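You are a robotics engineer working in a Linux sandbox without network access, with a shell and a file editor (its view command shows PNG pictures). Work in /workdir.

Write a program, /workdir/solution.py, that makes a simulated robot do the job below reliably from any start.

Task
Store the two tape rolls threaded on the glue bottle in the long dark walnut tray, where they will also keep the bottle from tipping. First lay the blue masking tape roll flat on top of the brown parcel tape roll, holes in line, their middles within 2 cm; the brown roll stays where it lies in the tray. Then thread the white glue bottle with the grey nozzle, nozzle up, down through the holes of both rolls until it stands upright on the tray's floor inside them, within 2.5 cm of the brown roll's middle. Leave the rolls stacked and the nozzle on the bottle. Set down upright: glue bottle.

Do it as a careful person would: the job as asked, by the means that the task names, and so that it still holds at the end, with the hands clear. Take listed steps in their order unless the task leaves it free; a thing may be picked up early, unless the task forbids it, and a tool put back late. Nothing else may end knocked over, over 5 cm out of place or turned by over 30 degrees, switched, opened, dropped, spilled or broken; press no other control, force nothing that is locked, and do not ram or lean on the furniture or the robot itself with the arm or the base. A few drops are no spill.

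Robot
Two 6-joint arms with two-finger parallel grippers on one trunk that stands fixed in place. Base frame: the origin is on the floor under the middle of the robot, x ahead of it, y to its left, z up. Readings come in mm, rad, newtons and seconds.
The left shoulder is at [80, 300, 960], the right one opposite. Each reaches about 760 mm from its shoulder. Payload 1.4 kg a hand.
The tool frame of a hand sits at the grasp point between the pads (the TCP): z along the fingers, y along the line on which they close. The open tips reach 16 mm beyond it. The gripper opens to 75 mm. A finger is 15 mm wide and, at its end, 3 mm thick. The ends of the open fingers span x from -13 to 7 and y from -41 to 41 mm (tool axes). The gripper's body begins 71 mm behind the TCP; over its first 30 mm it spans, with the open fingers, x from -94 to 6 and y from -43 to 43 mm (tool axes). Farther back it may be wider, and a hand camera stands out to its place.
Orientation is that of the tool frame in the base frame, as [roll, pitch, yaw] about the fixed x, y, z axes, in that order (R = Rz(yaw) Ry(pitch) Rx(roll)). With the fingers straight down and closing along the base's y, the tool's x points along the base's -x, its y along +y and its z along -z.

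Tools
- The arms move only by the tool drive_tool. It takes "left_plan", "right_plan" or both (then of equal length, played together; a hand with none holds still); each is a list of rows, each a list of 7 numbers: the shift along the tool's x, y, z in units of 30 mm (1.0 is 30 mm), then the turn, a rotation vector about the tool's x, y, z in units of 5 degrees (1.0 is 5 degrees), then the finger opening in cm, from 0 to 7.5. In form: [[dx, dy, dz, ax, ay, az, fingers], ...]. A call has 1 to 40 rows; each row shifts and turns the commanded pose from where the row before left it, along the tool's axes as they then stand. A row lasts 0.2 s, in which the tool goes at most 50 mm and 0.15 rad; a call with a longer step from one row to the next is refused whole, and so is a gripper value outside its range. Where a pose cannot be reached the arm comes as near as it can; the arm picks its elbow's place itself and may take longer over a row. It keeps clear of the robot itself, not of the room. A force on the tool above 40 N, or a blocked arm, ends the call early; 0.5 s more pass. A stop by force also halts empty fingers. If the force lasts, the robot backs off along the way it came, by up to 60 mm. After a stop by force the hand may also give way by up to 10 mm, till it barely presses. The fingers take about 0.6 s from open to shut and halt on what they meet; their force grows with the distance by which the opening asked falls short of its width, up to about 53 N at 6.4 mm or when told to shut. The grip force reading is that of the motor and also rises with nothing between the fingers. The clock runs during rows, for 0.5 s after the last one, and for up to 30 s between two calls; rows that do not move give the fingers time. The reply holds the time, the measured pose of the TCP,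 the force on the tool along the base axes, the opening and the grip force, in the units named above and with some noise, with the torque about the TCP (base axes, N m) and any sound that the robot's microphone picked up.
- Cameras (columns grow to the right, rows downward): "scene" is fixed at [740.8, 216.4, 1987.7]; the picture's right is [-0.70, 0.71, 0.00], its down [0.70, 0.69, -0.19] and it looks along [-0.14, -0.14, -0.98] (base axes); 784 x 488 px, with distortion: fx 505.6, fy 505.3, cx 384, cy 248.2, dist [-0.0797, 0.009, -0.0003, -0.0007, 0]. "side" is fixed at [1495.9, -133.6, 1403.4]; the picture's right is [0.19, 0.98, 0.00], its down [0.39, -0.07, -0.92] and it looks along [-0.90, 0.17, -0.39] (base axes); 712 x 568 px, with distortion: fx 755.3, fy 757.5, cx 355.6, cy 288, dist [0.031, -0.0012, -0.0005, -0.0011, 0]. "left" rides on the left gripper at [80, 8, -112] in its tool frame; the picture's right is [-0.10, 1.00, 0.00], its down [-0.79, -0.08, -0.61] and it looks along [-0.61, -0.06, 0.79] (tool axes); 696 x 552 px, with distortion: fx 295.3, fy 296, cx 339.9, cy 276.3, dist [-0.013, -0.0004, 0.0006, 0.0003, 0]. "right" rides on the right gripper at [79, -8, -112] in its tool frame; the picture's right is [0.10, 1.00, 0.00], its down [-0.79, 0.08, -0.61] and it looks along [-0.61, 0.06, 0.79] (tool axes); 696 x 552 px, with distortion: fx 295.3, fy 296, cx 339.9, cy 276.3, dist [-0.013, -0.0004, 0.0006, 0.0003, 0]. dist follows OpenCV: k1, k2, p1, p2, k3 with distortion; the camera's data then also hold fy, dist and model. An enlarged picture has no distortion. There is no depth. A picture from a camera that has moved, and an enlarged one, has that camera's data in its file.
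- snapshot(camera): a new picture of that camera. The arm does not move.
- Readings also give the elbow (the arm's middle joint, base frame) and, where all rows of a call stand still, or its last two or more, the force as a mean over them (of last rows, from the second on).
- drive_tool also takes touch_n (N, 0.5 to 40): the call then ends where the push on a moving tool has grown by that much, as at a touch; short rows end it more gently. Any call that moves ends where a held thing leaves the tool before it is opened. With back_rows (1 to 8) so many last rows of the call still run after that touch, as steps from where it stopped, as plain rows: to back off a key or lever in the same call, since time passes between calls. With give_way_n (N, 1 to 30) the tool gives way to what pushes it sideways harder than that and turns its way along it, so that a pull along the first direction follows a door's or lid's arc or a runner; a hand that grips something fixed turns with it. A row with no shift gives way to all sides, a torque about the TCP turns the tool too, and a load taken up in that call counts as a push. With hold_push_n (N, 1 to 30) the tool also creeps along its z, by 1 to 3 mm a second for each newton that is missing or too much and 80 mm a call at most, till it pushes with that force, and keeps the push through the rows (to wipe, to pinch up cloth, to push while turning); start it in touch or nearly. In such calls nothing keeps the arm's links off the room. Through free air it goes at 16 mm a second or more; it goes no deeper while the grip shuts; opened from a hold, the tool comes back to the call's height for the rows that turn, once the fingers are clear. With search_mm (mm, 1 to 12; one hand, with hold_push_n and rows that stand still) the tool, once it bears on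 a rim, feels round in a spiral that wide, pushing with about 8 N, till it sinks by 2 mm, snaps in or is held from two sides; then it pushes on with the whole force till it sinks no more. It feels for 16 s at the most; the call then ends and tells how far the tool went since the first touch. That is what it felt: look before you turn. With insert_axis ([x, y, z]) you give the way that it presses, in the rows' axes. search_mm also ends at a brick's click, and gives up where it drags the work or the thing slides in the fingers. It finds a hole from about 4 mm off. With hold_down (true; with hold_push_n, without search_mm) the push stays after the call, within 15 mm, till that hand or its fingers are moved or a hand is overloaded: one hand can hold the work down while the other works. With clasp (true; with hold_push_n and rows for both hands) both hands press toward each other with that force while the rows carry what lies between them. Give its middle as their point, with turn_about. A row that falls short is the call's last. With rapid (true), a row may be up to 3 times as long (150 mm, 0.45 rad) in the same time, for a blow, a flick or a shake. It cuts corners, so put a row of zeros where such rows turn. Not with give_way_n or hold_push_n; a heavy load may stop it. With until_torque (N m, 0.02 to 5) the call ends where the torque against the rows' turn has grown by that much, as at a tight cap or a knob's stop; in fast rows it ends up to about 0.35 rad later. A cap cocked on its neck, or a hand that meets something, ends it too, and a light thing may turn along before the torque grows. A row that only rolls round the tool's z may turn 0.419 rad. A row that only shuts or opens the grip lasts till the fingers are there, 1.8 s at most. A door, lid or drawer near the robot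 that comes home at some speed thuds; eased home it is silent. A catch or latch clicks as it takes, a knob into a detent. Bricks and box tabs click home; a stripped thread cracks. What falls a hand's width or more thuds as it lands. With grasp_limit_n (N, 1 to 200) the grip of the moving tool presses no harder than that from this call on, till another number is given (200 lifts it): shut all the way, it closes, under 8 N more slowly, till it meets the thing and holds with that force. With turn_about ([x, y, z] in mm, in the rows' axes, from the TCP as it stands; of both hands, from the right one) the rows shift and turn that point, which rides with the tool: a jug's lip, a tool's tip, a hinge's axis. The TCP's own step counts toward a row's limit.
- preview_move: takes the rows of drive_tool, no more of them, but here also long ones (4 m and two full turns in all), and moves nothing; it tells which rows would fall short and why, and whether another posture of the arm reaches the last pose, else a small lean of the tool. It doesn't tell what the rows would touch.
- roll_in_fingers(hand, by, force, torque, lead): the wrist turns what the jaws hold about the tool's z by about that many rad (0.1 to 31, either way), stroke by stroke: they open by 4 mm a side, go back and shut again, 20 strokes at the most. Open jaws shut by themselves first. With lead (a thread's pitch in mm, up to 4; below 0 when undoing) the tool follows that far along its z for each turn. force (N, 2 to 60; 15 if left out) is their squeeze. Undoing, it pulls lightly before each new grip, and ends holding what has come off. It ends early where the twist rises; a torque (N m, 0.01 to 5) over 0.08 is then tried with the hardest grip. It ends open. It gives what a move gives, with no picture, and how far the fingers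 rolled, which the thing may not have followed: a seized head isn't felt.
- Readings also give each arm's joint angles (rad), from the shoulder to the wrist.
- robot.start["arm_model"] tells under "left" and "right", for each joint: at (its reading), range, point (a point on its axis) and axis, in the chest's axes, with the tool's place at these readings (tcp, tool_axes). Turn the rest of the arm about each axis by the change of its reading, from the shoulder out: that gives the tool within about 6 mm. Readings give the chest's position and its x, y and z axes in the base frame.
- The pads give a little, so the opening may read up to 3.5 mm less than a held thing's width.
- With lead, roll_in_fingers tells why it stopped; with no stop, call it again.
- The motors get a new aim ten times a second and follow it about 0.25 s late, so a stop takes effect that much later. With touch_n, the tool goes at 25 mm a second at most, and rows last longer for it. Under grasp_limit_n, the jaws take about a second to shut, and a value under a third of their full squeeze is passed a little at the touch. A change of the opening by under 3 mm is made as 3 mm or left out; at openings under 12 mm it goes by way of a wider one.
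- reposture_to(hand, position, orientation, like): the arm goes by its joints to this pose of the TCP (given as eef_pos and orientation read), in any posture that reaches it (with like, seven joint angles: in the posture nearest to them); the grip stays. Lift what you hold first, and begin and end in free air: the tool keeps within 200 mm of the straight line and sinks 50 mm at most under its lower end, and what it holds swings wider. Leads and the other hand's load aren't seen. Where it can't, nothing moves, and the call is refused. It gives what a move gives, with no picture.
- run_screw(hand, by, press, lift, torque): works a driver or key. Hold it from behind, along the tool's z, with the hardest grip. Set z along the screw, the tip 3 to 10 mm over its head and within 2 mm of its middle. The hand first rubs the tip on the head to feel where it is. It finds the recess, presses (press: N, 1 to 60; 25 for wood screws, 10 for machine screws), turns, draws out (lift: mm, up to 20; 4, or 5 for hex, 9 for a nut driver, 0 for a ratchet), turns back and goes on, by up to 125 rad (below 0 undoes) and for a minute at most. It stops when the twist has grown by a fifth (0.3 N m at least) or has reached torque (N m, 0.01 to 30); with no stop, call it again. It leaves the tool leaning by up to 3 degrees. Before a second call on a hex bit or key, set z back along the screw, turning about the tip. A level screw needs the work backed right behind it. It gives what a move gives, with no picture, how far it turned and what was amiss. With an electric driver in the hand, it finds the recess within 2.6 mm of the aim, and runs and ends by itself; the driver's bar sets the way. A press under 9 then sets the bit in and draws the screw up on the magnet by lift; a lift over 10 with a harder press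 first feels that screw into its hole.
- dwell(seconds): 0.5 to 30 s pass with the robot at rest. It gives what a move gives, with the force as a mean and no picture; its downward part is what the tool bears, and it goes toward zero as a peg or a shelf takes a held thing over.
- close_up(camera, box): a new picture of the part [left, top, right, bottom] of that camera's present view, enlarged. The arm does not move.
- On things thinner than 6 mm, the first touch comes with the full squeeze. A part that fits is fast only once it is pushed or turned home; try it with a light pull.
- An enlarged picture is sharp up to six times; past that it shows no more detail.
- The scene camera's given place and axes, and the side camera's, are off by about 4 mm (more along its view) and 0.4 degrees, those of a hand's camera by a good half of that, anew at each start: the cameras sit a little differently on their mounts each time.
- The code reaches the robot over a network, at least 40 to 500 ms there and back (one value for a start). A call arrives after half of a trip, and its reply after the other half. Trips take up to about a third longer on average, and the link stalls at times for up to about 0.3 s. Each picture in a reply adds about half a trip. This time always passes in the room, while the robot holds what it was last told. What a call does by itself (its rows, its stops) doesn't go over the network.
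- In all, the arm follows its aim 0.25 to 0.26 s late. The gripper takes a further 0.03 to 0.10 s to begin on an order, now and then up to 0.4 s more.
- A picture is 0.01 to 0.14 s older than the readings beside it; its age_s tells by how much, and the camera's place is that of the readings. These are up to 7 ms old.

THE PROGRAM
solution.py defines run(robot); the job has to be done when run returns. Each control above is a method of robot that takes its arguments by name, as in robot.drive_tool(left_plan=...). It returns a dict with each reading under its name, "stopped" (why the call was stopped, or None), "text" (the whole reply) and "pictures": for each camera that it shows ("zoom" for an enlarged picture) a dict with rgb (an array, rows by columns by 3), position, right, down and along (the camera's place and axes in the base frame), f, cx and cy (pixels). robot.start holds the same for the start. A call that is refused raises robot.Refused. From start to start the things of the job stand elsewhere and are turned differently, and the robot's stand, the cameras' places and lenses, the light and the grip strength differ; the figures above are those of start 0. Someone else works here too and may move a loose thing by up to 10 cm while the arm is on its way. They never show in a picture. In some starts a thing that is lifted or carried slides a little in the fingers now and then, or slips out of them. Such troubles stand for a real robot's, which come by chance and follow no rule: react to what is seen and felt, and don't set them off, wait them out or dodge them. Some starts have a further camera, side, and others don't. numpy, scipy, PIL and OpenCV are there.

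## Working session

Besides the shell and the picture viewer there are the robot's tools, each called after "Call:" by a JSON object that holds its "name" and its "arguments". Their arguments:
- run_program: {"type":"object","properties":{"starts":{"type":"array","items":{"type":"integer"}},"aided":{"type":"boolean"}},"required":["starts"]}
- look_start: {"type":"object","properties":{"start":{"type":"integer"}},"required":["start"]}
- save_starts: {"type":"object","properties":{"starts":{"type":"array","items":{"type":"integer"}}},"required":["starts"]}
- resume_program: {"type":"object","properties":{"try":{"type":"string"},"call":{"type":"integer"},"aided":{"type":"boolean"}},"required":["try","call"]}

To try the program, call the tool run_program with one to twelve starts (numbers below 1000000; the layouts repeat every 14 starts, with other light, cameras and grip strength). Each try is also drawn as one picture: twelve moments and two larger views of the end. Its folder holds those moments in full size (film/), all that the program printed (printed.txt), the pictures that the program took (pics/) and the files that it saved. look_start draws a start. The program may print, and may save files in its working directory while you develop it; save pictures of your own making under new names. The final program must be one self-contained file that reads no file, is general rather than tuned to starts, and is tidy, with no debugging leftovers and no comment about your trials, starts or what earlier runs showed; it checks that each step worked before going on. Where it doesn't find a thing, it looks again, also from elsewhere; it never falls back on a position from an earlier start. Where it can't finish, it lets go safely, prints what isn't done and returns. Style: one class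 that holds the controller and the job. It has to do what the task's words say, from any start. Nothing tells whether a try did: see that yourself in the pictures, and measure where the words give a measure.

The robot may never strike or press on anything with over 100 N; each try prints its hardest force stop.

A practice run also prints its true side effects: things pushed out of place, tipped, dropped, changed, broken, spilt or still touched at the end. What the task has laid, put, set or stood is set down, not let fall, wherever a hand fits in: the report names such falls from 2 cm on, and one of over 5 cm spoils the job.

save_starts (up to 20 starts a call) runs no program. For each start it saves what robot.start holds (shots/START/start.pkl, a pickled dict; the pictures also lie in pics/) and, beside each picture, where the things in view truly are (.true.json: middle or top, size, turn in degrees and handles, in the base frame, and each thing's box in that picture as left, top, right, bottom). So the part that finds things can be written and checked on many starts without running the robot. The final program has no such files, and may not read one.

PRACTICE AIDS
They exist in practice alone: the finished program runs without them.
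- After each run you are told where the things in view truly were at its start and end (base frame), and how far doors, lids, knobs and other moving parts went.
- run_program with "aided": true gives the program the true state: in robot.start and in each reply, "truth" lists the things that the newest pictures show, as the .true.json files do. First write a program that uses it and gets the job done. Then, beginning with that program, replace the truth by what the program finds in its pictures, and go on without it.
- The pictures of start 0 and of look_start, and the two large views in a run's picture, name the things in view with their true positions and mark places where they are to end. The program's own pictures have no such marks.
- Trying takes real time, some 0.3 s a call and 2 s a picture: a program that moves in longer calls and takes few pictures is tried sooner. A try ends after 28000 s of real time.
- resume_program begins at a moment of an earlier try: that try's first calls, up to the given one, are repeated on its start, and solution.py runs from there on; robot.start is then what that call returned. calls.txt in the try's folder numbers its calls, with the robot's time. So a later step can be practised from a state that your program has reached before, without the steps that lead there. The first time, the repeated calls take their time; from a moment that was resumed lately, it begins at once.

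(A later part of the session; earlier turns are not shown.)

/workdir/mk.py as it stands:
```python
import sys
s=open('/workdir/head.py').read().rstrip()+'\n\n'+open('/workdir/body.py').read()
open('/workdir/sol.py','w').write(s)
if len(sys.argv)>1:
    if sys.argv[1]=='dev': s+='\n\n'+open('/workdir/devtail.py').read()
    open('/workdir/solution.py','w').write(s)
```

View /workdir/view/a.png

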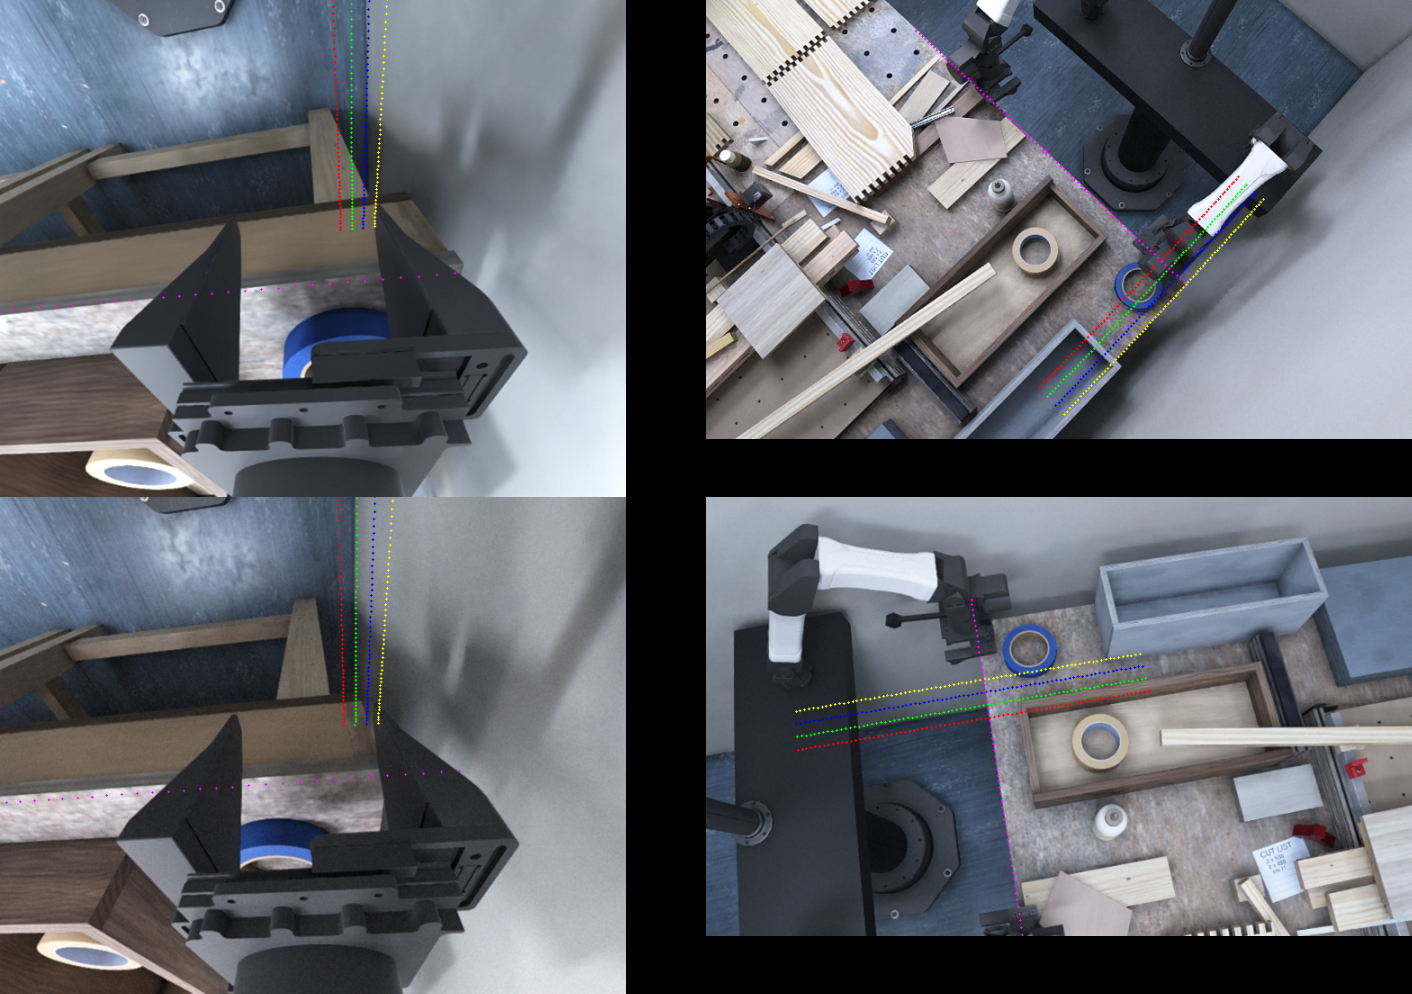

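```bash
cd /workdir && wc -l head.py body.py devtail.py mk.py && cat head.py
```

```text
  445 head.py
  560 body.py
   73 devtail.py
    6 mk.py
 1084 total
"""Stacks the blue tape roll on the brown one in the tray and threads the glue bottle through both.

Things are found by laying their outlines on the edges in a picture. The overhead camera tells where they
are; the same outlines in a hand's camera tell how far that hand truly lies from its readings.
Lengths are in mm, poses are 4 x 4 matrices in the base frame, and a thing's origin is the middle of its foot.
"""
import itertools

import cv2
import numpy as np
from scipy.spatial import ConvexHull
from scipy.spatial.transform import Rotation

UP = np.array([0.0, 0.0, 1.0])
BENCH = 860.0
FLOOR = BENCH + 6.0

# Round things have a profile from the foot up: (radius, height, whether a line shows there).
# Their face is a ring (radius, height) whose tone counts by the weights (blue, bright, red).
BLUE = dict(name="blue roll", hole=38.0, radius=56.0, height=25.0, weight=1.0, centre=12.5,
            opening=44.0, width=18.5, release=38.0, approach=[(22, 90, (0, 8)), (0, 36, (0, 4))],
            face=(48, 25), tone=(0.5, 0, 0), sure=0.5, slides=[(3, tip) for tip in (-30, -15, 0, 15, 30)], wobble=12,
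            profile=[(56, 0, 1), (56, 25, 1), (41, 25, 1), (38, 25, 1)])
BROWN = dict(name="brown roll", hole=37.0, radius=55.0, height=48.0,
             face=(46, 48), tone=(-0.5, 0, 0), sure=0.45,
             profile=[(54.3, 0, 1), (54.3, 48, 1), (37.5, 48, 1)])
BOTTLE = dict(name="glue bottle", hole=-1.0, radius=27.0, height=176.0, weight=2.8, centre=65.0,
              opening=68.0, width=51.0, release=73.0,
              approach=[(130, 50, (0, -10, -20)), (70, 35, (0, -8)), (0, 20, (0, 3))],
              face=(21, 126), tone=(-0.5, 0.15, 0), sure=0.35, slides=[(sink, 0) for sink in range(0, 80, 12)], wobble=6,
              profile=[(23.5, 0.3, 1), (27, 3.5, 0), (27, 25.7, 1), (27, 95.3, 1), (27, 111, 0), (22, 125.5, 0),
                       (12.5, 133.5, 0), (12.5, 135, 0), (14.5, 135, 1), (14.5, 151, 1), (6.8, 151.8, 1),
                       (6.5, 156, 0), (2.1, 176, 1)])
# The tray's walls as spans in x, y and z.
TRAY = dict(name="tray", tone=(0, 0, 2.5), sure=0.45,
            walls=[((-245, 245), (84.5, 100), (0, 70)), ((-245, -229.5), (-84.5, 84.5), (0, 70)),
                   ((229.5, 245), (-84.5, 84.5), (0, 70)), ((-245, 245), (-100, -84.5), (0, 97))])

AWKWARD = 1.0       # the cost from which a pose is too near to something, or too far for the arm
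BLURS = dict(sharp=0.8, soft=2.0, hazy=4.0)
HANDS = ("left", "right")
JOINTS = [0, 1, 3, 4, 5, 6]
FRICTION = np.array([4, 13, 9, 7, 5, 5]) * 1e-3             # rad by which a joint stops short of its aim
STIFFNESS = np.array([80, 80, 80, 12, 12, 12]) * 1e3        # N mm / rad
JOINT_DOUBT = np.radians([0.6, 0.6, 0.6, 2.5, 2.5, 2.5])    # how far the joints may lie from their readings
SHIFT_DOUBT = np.array([11.0, 11.0, 7.0])                   # and the arm from where the overhead camera has it


# ---------------------------------------------------------------- geometry

def unit(v):
    return v / np.linalg.norm(v, axis=-1, keepdims=True)


def grid(*axes):
    return np.array(list(itertools.product(*axes)), float)


def ring(radius, height, count=24):
    a = np.arange(count) * 2 * np.pi / count
    return np.c_[radius * np.cos(a), radius * np.sin(a), np.full(count, height)]


def turn(rotvec):
    return Rotation.from_rotvec(rotvec).as_matrix()


def pose(position, rotation=np.eye(3)):
    result = np.zeros(np.broadcast_shapes(np.shape(position)[:-1], rotation.shape[:-2]) + (4, 4))
    result[..., :3, :3], result[..., :3, 3], result[..., 3, 3] = rotation, position, 1.0
    return result


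def standing(foot, axis=UP):
    """The pose of a round thing from its foot and its axis."""
    pivot = np.cross(UP, axis)
    return pose(foot, turn(pivot * np.arccos(np.clip(axis[2], -1, 1)) / (np.linalg.norm(pivot) + 1e-12)))


def pointing(heading, tilt):
    """The rotation of a tool that points along a heading, tilted up from straight down (degrees)."""
    return Rotation.from_euler("ZY", [heading, 180 - tilt], degrees=True).as_matrix()


def placed(frame, points):
    return points @ np.swapaxes(frame[..., :3, :3], -1, -2) + (frame[:, None, :3, 3] if frame.ndim > 2 else frame[:3, 3])


def shifted(frame, shift):
    return pose(shift) @ frame


def nudged(frame, twist):
    """A pose shifted, and turned about its own origin, in base axes."""
    return pose(frame[:3, 3] + twist[..., :3], turn(twist[..., 3:]) @ frame[:3, :3])


def difference(a, b):
    """The twist that nudges pose b to pose a."""
    spin = Rotation.from_matrix(a[..., :3, :3] @ np.swapaxes(b[..., :3, :3], -1, -2)).as_rotvec()
    return np.concatenate([a[..., :3, 3] - b[..., :3, 3], spin], -1)


def apart(a, b):
    """The level distance between two poses."""
    return np.linalg.norm(a[:2, 3] - b[:2, 3])


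def lean_of(frame):
    return np.degrees(np.arccos(np.clip(frame[2, 2], -1, 1)))


def spread_of(shift, rise=0.05, lean=0.02, yaw=0.02):
    """The covariance of a twist from its deviations in mm and degrees."""
    return np.diag(np.r_[shift, shift, rise, np.radians([lean, lean, yaw])] ** 2)


def holding(grasp, frame, headings, lean=0.0, offset=0.0):
    """Tool poses that hold a thing at a pose, by the fingers' headings about its axis (degrees).

    The grasp is the thing's pose in the tool; a lean tips the thing back toward the wrist.
    """
    axis = grasp[:3, 2]
    ahead = unit(UP - axis[2] * axis)
    level = np.array([ahead, np.cross(axis, ahead), axis])
    angles = np.stack(np.broadcast_arrays(headings, -np.asarray(lean)), -1)
    spins = pose(np.zeros(3), Rotation.from_euler("ZY", angles, degrees=True).as_matrix())
    return standing(frame[:3, 3], frame[:3, 2]) @ spins @ pose(offset - level @ grasp[:3, 3], level)


def grasps_of(shape):
    """The ways to hold a thing, and a cost for each: how little the pads cover, and how low the camera hangs."""
    if shape is BLUE:
        options = grid((25, 35, 40, 44, 48, 52), (-47, 47))
        tools = [pose([0, wall, 20], pointing(0, tilt)) for tilt, wall in options]
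        return np.linalg.inv(tools), np.zeros(len(tools))
    options = grid((55, 62, 68, 72, 76, 80), (0, 10, 22), (94, 100, 106))
    tools = [pose(height * UP + depth * pointing(0, tilt)[:, 2], pointing(0, tilt)) for tilt, depth, height in options]
    return np.linalg.inv(tools), 0.012 * (options[:, 2] - 94) + 0.3 * np.exp((options[:, 0] - 80) / 4 + (106 - options[:, 2]) / 10)


def hand_parts(opening, lens):
    """Corners of the convex parts of a hand in its tool frame, fingers first and camera last."""
    plate = np.array([(7, 0, 16), (-8, 0, 16), (-62, 0, -38), (-92, 0, -48), (-92, 0, -71), (10, 0, -71),
                      (7, 3.5, 16), (-8, 3.5, 16), (10, 22, -60), (10, 22, -71), (-92, 12, -52), (-92, 12, -71)])
    camera = placed(lens, grid((-12, 12), (-12, 12), (-26, -2)))
    return [(plate + [0, opening / 2, 0]) * [1, -1, 1],
            plate + [0, opening / 2, 0],
            grid((-94, 6), (-46, 46), (-90, -68)),
            np.vstack([ring(30, z, 8) for z in (-197, -90)]) - [44, 0, 0],
            np.vstack([ring(30, x, 8)[:, ::-1] for x in (-140, -70)]) - [0, 0, 167],
            grid((-15, 80), camera[:, 1].mean() + np.array([-6, 6]), (-128, -116)),
            camera]


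def skin(parts):
    """Points along the edges of convex parts."""
    points = []
    for corners in parts:
        edges = {tuple(sorted(pair)) for face in ConvexHull(corners).simplices
                 for pair in itertools.combinations(face, 2)}
        points += [np.linspace(corners[a], corners[b], 6) for a, b in sorted(edges)]
    points = np.vstack(points)
    return points[np.unique(np.round(points / 7), axis=0, return_index=True)[1]]


def distance_to(shape, frame, points):
    """The distance of points from a thing, below zero inside it."""
    local = placed(np.linalg.inv(frame), points)
    if shape is TRAY:
        beyond = [np.abs(local - np.mean(spans, 1)) - np.ptp(spans, axis=1) / 2 for spans in shape["walls"]]
    else:
        radius, height = np.hypot(local[..., 0], local[..., 1]), local[..., 2]
        beyond = [np.stack([np.maximum(radius - shape["radius"], shape["hole"] - radius),
                            np.maximum(-height, height - shape["height"])], -1)]
    return np.min([np.linalg.norm(np.maximum(b, 0), axis=-1) + np.minimum(b.max(-1), 0) for b in beyond], 0)


# ---------------------------------------------------------------- arms

def arm_model(start, hand):
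    given = start["arm_model"][hand]
    chest = pose(start["chest position"], np.array(start["chest axes"]).T)
    at, limits, points, axes = (np.array(given[key], float)[JOINTS] for key in ("at", "range", "point", "axis"))
    links = np.diff(points[1:4], axis=0)
    limits[2, 0] = at[2] - np.arccos(unit(links[0]) @ unit(links[1])) + 0.08    # the elbow stays on its bent side
    tool = pose(given["tcp"], Rotation.from_matrix(np.array(given["tool_axes"]).T).as_matrix())
    return dict(at=at, limits=limits, points=placed(chest, points), axes=unit(axes) @ chest[:3, :3].T,
                tool=chest @ tool, reach=np.linalg.norm(links, axis=1).sum())


def chain(model, q):
    """The tool's pose, its Jacobian and the joints' places at joint angles."""
    rotation, shift = np.broadcast_to(np.eye(3), q.shape[:-1] + (3, 3)), 0.0
    points, axes = [], []
    for point, axis, angle in zip(model["points"], model["axes"], (q - model["at"]).T):
        points.append(rotation @ point + shift)
        axes.append(rotation @ axis)
        rotation = rotation @ turn(np.multiply.outer(angle, axis))
        shift = points[-1] - rotation @ point
    tool = pose(shift, rotation) @ model["tool"]
    points, axes = np.stack(points, -2), np.stack(axes, -2)
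    columns = np.concatenate([np.cross(axes, tool[..., None, :3, 3] - points), axes], -1)
    return tool, np.swapaxes(columns, -1, -2), points


def solve(model, tools, q):
    """Joint angles for tool poses, from a first guess, and by how much they miss."""
    scale = np.array([1, 1, 1, 200, 200, 200])
    q = np.broadcast_to(q, tools.shape[:-2] + (6,))
    for _ in range(30):
        reached, jacobian, _ = chain(model, q)
        miss = difference(tools, reached) * scale
        if np.abs(miss).max() < 0.02:
            break
        rows = np.swapaxes(jacobian, -1, -2) * scale
        step = np.linalg.solve(rows @ np.swapaxes(rows, -1, -2) + 30 * np.eye(6), rows @ miss[..., None])[..., 0]
        q = np.clip(q + step / np.maximum(1, np.abs(step).max(-1, keepdims=True) / 0.4), *model["limits"].T)
    return q, np.linalg.norm(miss, axis=-1)


# ---------------------------------------------------------------- outlines

def in_sight(points, eye, parts):
    """Whether the sight lines to the points pass all the convex parts."""
    free = np.ones(len(points), bool)
    end = 1 - 1.5 / np.linalg.norm(points - eye, axis=1)
    for corners in parts:
        faces = ConvexHull(corners).equations
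        rate = (points - eye) @ faces[:, :3].T + 1e-9
        crossing = -(faces[:, :3] @ eye + faces[:, 3]) / rate
        enter, leave = np.where(rate < 0, crossing, 0).max(1), np.where(rate > 0, crossing, 1).min(1)
        free &= np.maximum(enter, 0) >= np.minimum(leave, end)
    return free


def hidden_by(shape, points, eye):
    """Whether a thing hides the points from the eye, all in its own frame."""
    if shape is TRAY:
        return ~in_sight(points, eye, [grid(*spans) for spans in shape["walls"]])
    r, z, _ = np.array(shape["profile"], float).T
    way = points[:, None] + unit(eye - points)[:, None] * np.geomspace(2, 220, 48)[:, None]
    radius = np.hypot(way[..., 0], way[..., 1])
    wall = np.interp(way[..., 2], z + 1e-3 * np.arange(len(z)), r, left=0, right=0)
    return ((radius < wall - 0.4) & (radius > shape["hole"] + 0.6)).any(1)


def round_lines(shape, eye, spacing):
    r, z, marked = np.array(shape["profile"], float).T
    far, bearing = np.hypot(eye[0], eye[1]), np.arctan2(eye[1], eye[0])
    dr, dz = np.diff(r), np.diff(z)
    for i in range(len(r)):
        out = ring(1, 0, max(8, int(2 * np.pi * r[i] / spacing)))
        if not marked[i]:
            facing = [dz[k] * (out @ eye - r[i]) > dr[k] * (eye[2] - z[i]) for k in (i - 1, i)]
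            out = out[facing[0] != facing[1]]
        yield r[i] * out + z[i] * UP, np.cross(UP, out)
    for i in np.flatnonzero(dz > 1.5):
        grazing = (r[i] + dr[i] / dz[i] * (eye[2] - z[i])) / max(far, 1e-6)
        if abs(grazing) < 1:
            count = int(np.ceil(np.hypot(dr[i], dz[i] * far / np.linalg.norm(eye)) / spacing))
            share = (np.arange(count)[:, None] + 0.5) / count
            for a in bearing + np.arccos(grazing) * np.array([-1, 1]):
                out = np.array([np.cos(a), np.sin(a), 0])
                along = dr[i] * out + dz[i] * UP
                yield r[i] * out + z[i] * UP + share * along, np.tile(unit(along), (count, 1))


def tray_lines(walls, spacing):
    for spans in walls:
        axes, long = list(spans), int(np.ptp(spans[1]) > np.ptp(spans[0]))
        axes[long] = np.arange(spans[long][0] + 10, spans[long][1] - 10, 3 * spacing)
        points = grid(*axes)
        inner = np.abs(points[:, 1 - long]) == np.abs(spans[1 - long]).min()
        points[inner, 2] = np.maximum(points[inner, 2], FLOOR - BENCH)
        yield points, np.tile(np.eye(3)[long], (len(points), 1))


def outline(pic, shape, frame, spacing):
    """Points and tangents, in a thing's frame, of the lines that it turns to a camera."""
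    eye = placed(np.linalg.inv(frame), pic["pose"][:3, 3])
    lines = tray_lines(shape["walls"], spacing) if shape is TRAY else round_lines(shape, eye, spacing)
    points, tangents = map(np.vstack, zip(*lines))
    free = ~hidden_by(shape, points, eye)
    return points[free], tangents[free]


def face_of(shape):
    """Points of a thing that show its telling tone."""
    if shape is TRAY:
        cores = [[(low + 3, high - 3) for low, high in spans] for spans in shape["walls"]]
        return np.vstack([points for points, _ in tray_lines(cores, 15.0)])
    return ring(*shape["face"])


# ---------------------------------------------------------------- pictures

def camera_pose(pic):
    return pose(pic["position"], np.array([pic["right"], pic["down"], pic["along"]]).T)


def project(pic, points):
    """Pixels of base-frame points."""
    seen = placed(np.linalg.inv(pic["pose"]), points)
    x, y = np.moveaxis(seen[..., :2] / np.maximum(seen[..., 2:], 1.0), -1, 0)
    k1, k2, p1, p2, _ = pic.get("dist", np.zeros(5))
    r2 = np.minimum(x * x + y * y, 3.0)
    gain = 1 + k1 * r2 + k2 * r2 * r2
    u = x * gain + 2 * p1 * x * y + p2 * (r2 + 2 * x * x)
    v = y * gain + 2 * p2 * x * y + p1 * (r2 + 2 * y * y)
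    return np.stack([pic["cx"] + pic["f"] * u, pic["cy"] + pic.get("fy", pic["f"]) * v], -1)


def sample(image, pixels):
    """Values of a float image at a 2-d array of pixels; zero outside it."""
    pixels = pixels.astype(np.float32)
    return cv2.remap(image, pixels[..., 0], pixels[..., 1], cv2.INTER_LINEAR)


def prepared(pic, correction=np.eye(4), parts=(), things=()):
    """A picture with its camera's pose, what may block its view, its tones and its edges (as double angles)."""
    rgb = pic["rgb"].astype(np.float32)
    image = cv2.GaussianBlur(np.log(rgb + 20), (0, 0), 0.8)
    gx, gy = cv2.Scharr(image, -1, 1, 0) / 32, cv2.Scharr(image, -1, 0, 1) / 32
    edges = np.dstack([(gx * gx - gy * gy).sum(2), 2 * (gx * gy).sum(2)])
    directions = edges / ((gx * gx + gy * gy).sum(2) + 0.03 ** 2)[..., None]
    blue, warm, bright = rgb[..., 2], rgb[..., :2].mean(2), image.mean(2)
    red = image[..., 0] - image[..., 1]
    tones = np.dstack([np.clip(((blue - warm) / (blue + warm + 15) - 0.1) / 0.2, 0, 1), bright - np.median(bright),
                       np.clip((red - np.median(red)) / 0.25, 0, 1)])
    return dict(pic, pose=correction @ camera_pose(pic), parts=parts, things=things, edges=edges, tones=tones,
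                **{field: cv2.GaussianBlur(directions, (0, 0), blur) for field, blur in BLURS.items()})


def visible(pic, shape, points):
    """Whether points of a thing lie in a picture with nothing known in front of them."""
    eye, pixels = pic["pose"][:3, 3], project(pic, points)
    free = ((pixels > 3) & (pixels < np.array(pic["rgb"].shape[1::-1]) - 4)).all(1)
    free &= in_sight(points, eye, pic["parts"])
    for other, frame in pic["things"]:
        if other is not shape:
            inverse = np.linalg.inv(frame)
            free &= ~hidden_by(other, placed(inverse, points), placed(inverse, eye))
    return free


def visible_outline(pic, shape, frame, spacing):
    """The part of an outline that shows in a picture, or None if that is too little to go by."""
    points, tangents = outline(pic, shape, frame, spacing)
    free = visible(pic, shape, placed(frame, points))
    return (points[free], tangents[free]) if free.mean() > (0.08 if shape is TRAY else 0.25) else None


def edge_normals(pic, frame, points, tangents):
    """Pixels of lines, their normals there, and these as double angles."""
    pixels = project(pic, placed(frame, points))
    v, u = unit(project(pic, placed(frame, points + 0.3 * tangents)) - pixels + 1e-9).T
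    return pixels, np.c_[u, -v], np.c_[u * u - v * v, -2 * u * v]


def agreement(pic, field, frames, points, wanted):
    """For each pose, the mean product of a field of the picture at a thing's points with what is wanted there."""
    return np.concatenate([(sample(pic[field], project(pic, placed(part, points))) * wanted).sum(-1).mean(-1)
                           for part in np.array_split(frames, len(frames) // 2000 + 1)])


def refine(pic, shape, guess, spread, twist):
    """Draws a thing's outline onto the picture's edges. Returns score, twist from the guess and its information."""
    prior = np.linalg.inv(spread)
    for reach in (6, 4, 4, 3, 2, 2):
        frame = nudged(guess, twist)
        lines = visible_outline(pic, shape, frame, 3.0)
        if lines is None:
            return 0.0, twist, np.zeros((6, 6))
        pixels, normal, wanted = edge_normals(pic, frame, *lines)
        offsets = np.arange(-reach, reach + 0.01, 0.25)
        across = sample(pic["edges"], pixels[:, None] + offsets[:, None] * normal[:, None])
        strength = np.sqrt(np.maximum((across * wanted[:, None]).sum(-1), 0))
        peaks = (strength >= np.roll(strength, 1, 1)) & (strength > np.roll(strength, -1, 1))
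        peaks[:, [0, -1]] = False
        merit = peaks * strength / (strength + 0.06) * np.exp(-(offsets / reach) ** 2)
        weight, gap = merit.max(1), offsets[merit.argmax(1)]
        slope = 1e4 * ((project(pic, placed(nudged(frame, 1e-4 * np.eye(6)), lines[0])) - pixels) * normal).sum(2).T
        change = np.zeros(6)
        for _ in range(5):
            trust = 0.25 * weight / (1 + ((gap - slope @ change) / (0.3 * reach)) ** 2) ** 2
            information = slope.T @ (slope * trust[:, None])
            change = np.linalg.solve(information + prior, slope.T @ (trust * gap) - prior @ twist)
        twist = twist + change
    return agreement(pic, "sharp", nudged(guess, twist[None]), lines[0], wanted)[0], twist, information


def locate(pic, shape, guess, spread):
    """Finds a thing near a guessed pose. Returns score (None if it is hidden), twist and its information."""
    random, root, prior = np.random.default_rng(0), np.linalg.cholesky(spread).T, np.linalg.inv(spread)
    twists = np.zeros((1, 6))
    for field, scale in (("hazy", 1.3), ("soft", 0.4), ("soft", 0.15)):
        frame = nudged(guess, twists[0])
        lines = visible_outline(pic, shape, frame, 6.0)
        if lines is None:
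            return None if field == "hazy" else 0.0, twists[0], np.zeros((6, 6))
        draws = random.normal(size=(2500, 6)) * random.random((2500, 1)) ** 0.3
        twists = random.choice(twists, 2500) + scale * draws @ root
        scores = agreement(pic, field, nudged(guess, twists), lines[0], edge_normals(pic, frame, *lines)[2])
        twists = twists[np.argsort(0.001 * (twists @ prior * twists).sum(1) - scores)[:40]]
    fits = [refine(pic, shape, guess, spread, twist) for twist in (np.zeros(6), twists[0], twists[5])]
    return max(fits, key=lambda fit: fit[0] - 0.002 * fit[1] @ prior @ fit[1])


def best_fit(pic, shape, guesses):
    """Score and pose of the best of some guesses, each a pose, a spread and a handicap."""
    best = (0.0, guesses[0][0])
    for guess, spread, handicap in guesses:
        score, twist, _ = locate(pic, shape, guess, spread)
        if (score or 0.0) - handicap > best[0]:
            best = (score - handicap, nudged(guess, twist))
    return best


def slides(shape, tool, frame):
    """Guesses at how a held thing may have slid: turned about the pads, and sunk along its axis."""
    def pivoted(guess, along, sideways, tip):
        axes = np.array([np.cross(tool[:3, 1], guess[:3, 2]), tool[:3, 1], guess[:3, 2]])
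        effect = np.kron(np.eye(2), axes.T)
        effect[:3, 3:] = np.cross(axes, guess[:3, 3] - tool[:3, 3]).T
        return effect @ np.diag(np.r_[along, sideways, along, np.radians([tip / 2, tip, tip])] ** 2) @ effect.T

    yield frame, pivoted(frame, 3, 2, 3), 0.0
    for sink, tip in shape["slides"]:
        tipped = tool @ pose(np.zeros(3), turn([0, np.radians(tip), 0])) @ np.linalg.inv(tool) @ frame
        guess = shifted(tipped, -sink * tipped[:3, 2])
        yield guess, pivoted(guess, 5, 2.5, shape["wobble"]), 0.03


def sweep(pic, shape, frames, shifts):
    """Slides a thing about from each of some poses. Returns the best pose from each, the likeliest first."""
    found, face = [], face_of(shape)
    for frame in frames:
        lines = outline(pic, shape, frame, 6.0)
        trials = frame @ pose(shifts) if shape is TRAY else shifted(frame, shifts)
        scores = (agreement(pic, "sharp", trials, lines[0], edge_normals(pic, frame, *lines)[2])
                  + agreement(pic, "tones", trials, face, shape["tone"]))
        found.append((scores.max(), trials[scores.argmax()]))
    return sorted(found, key=lambda entry: -entry[0])
```

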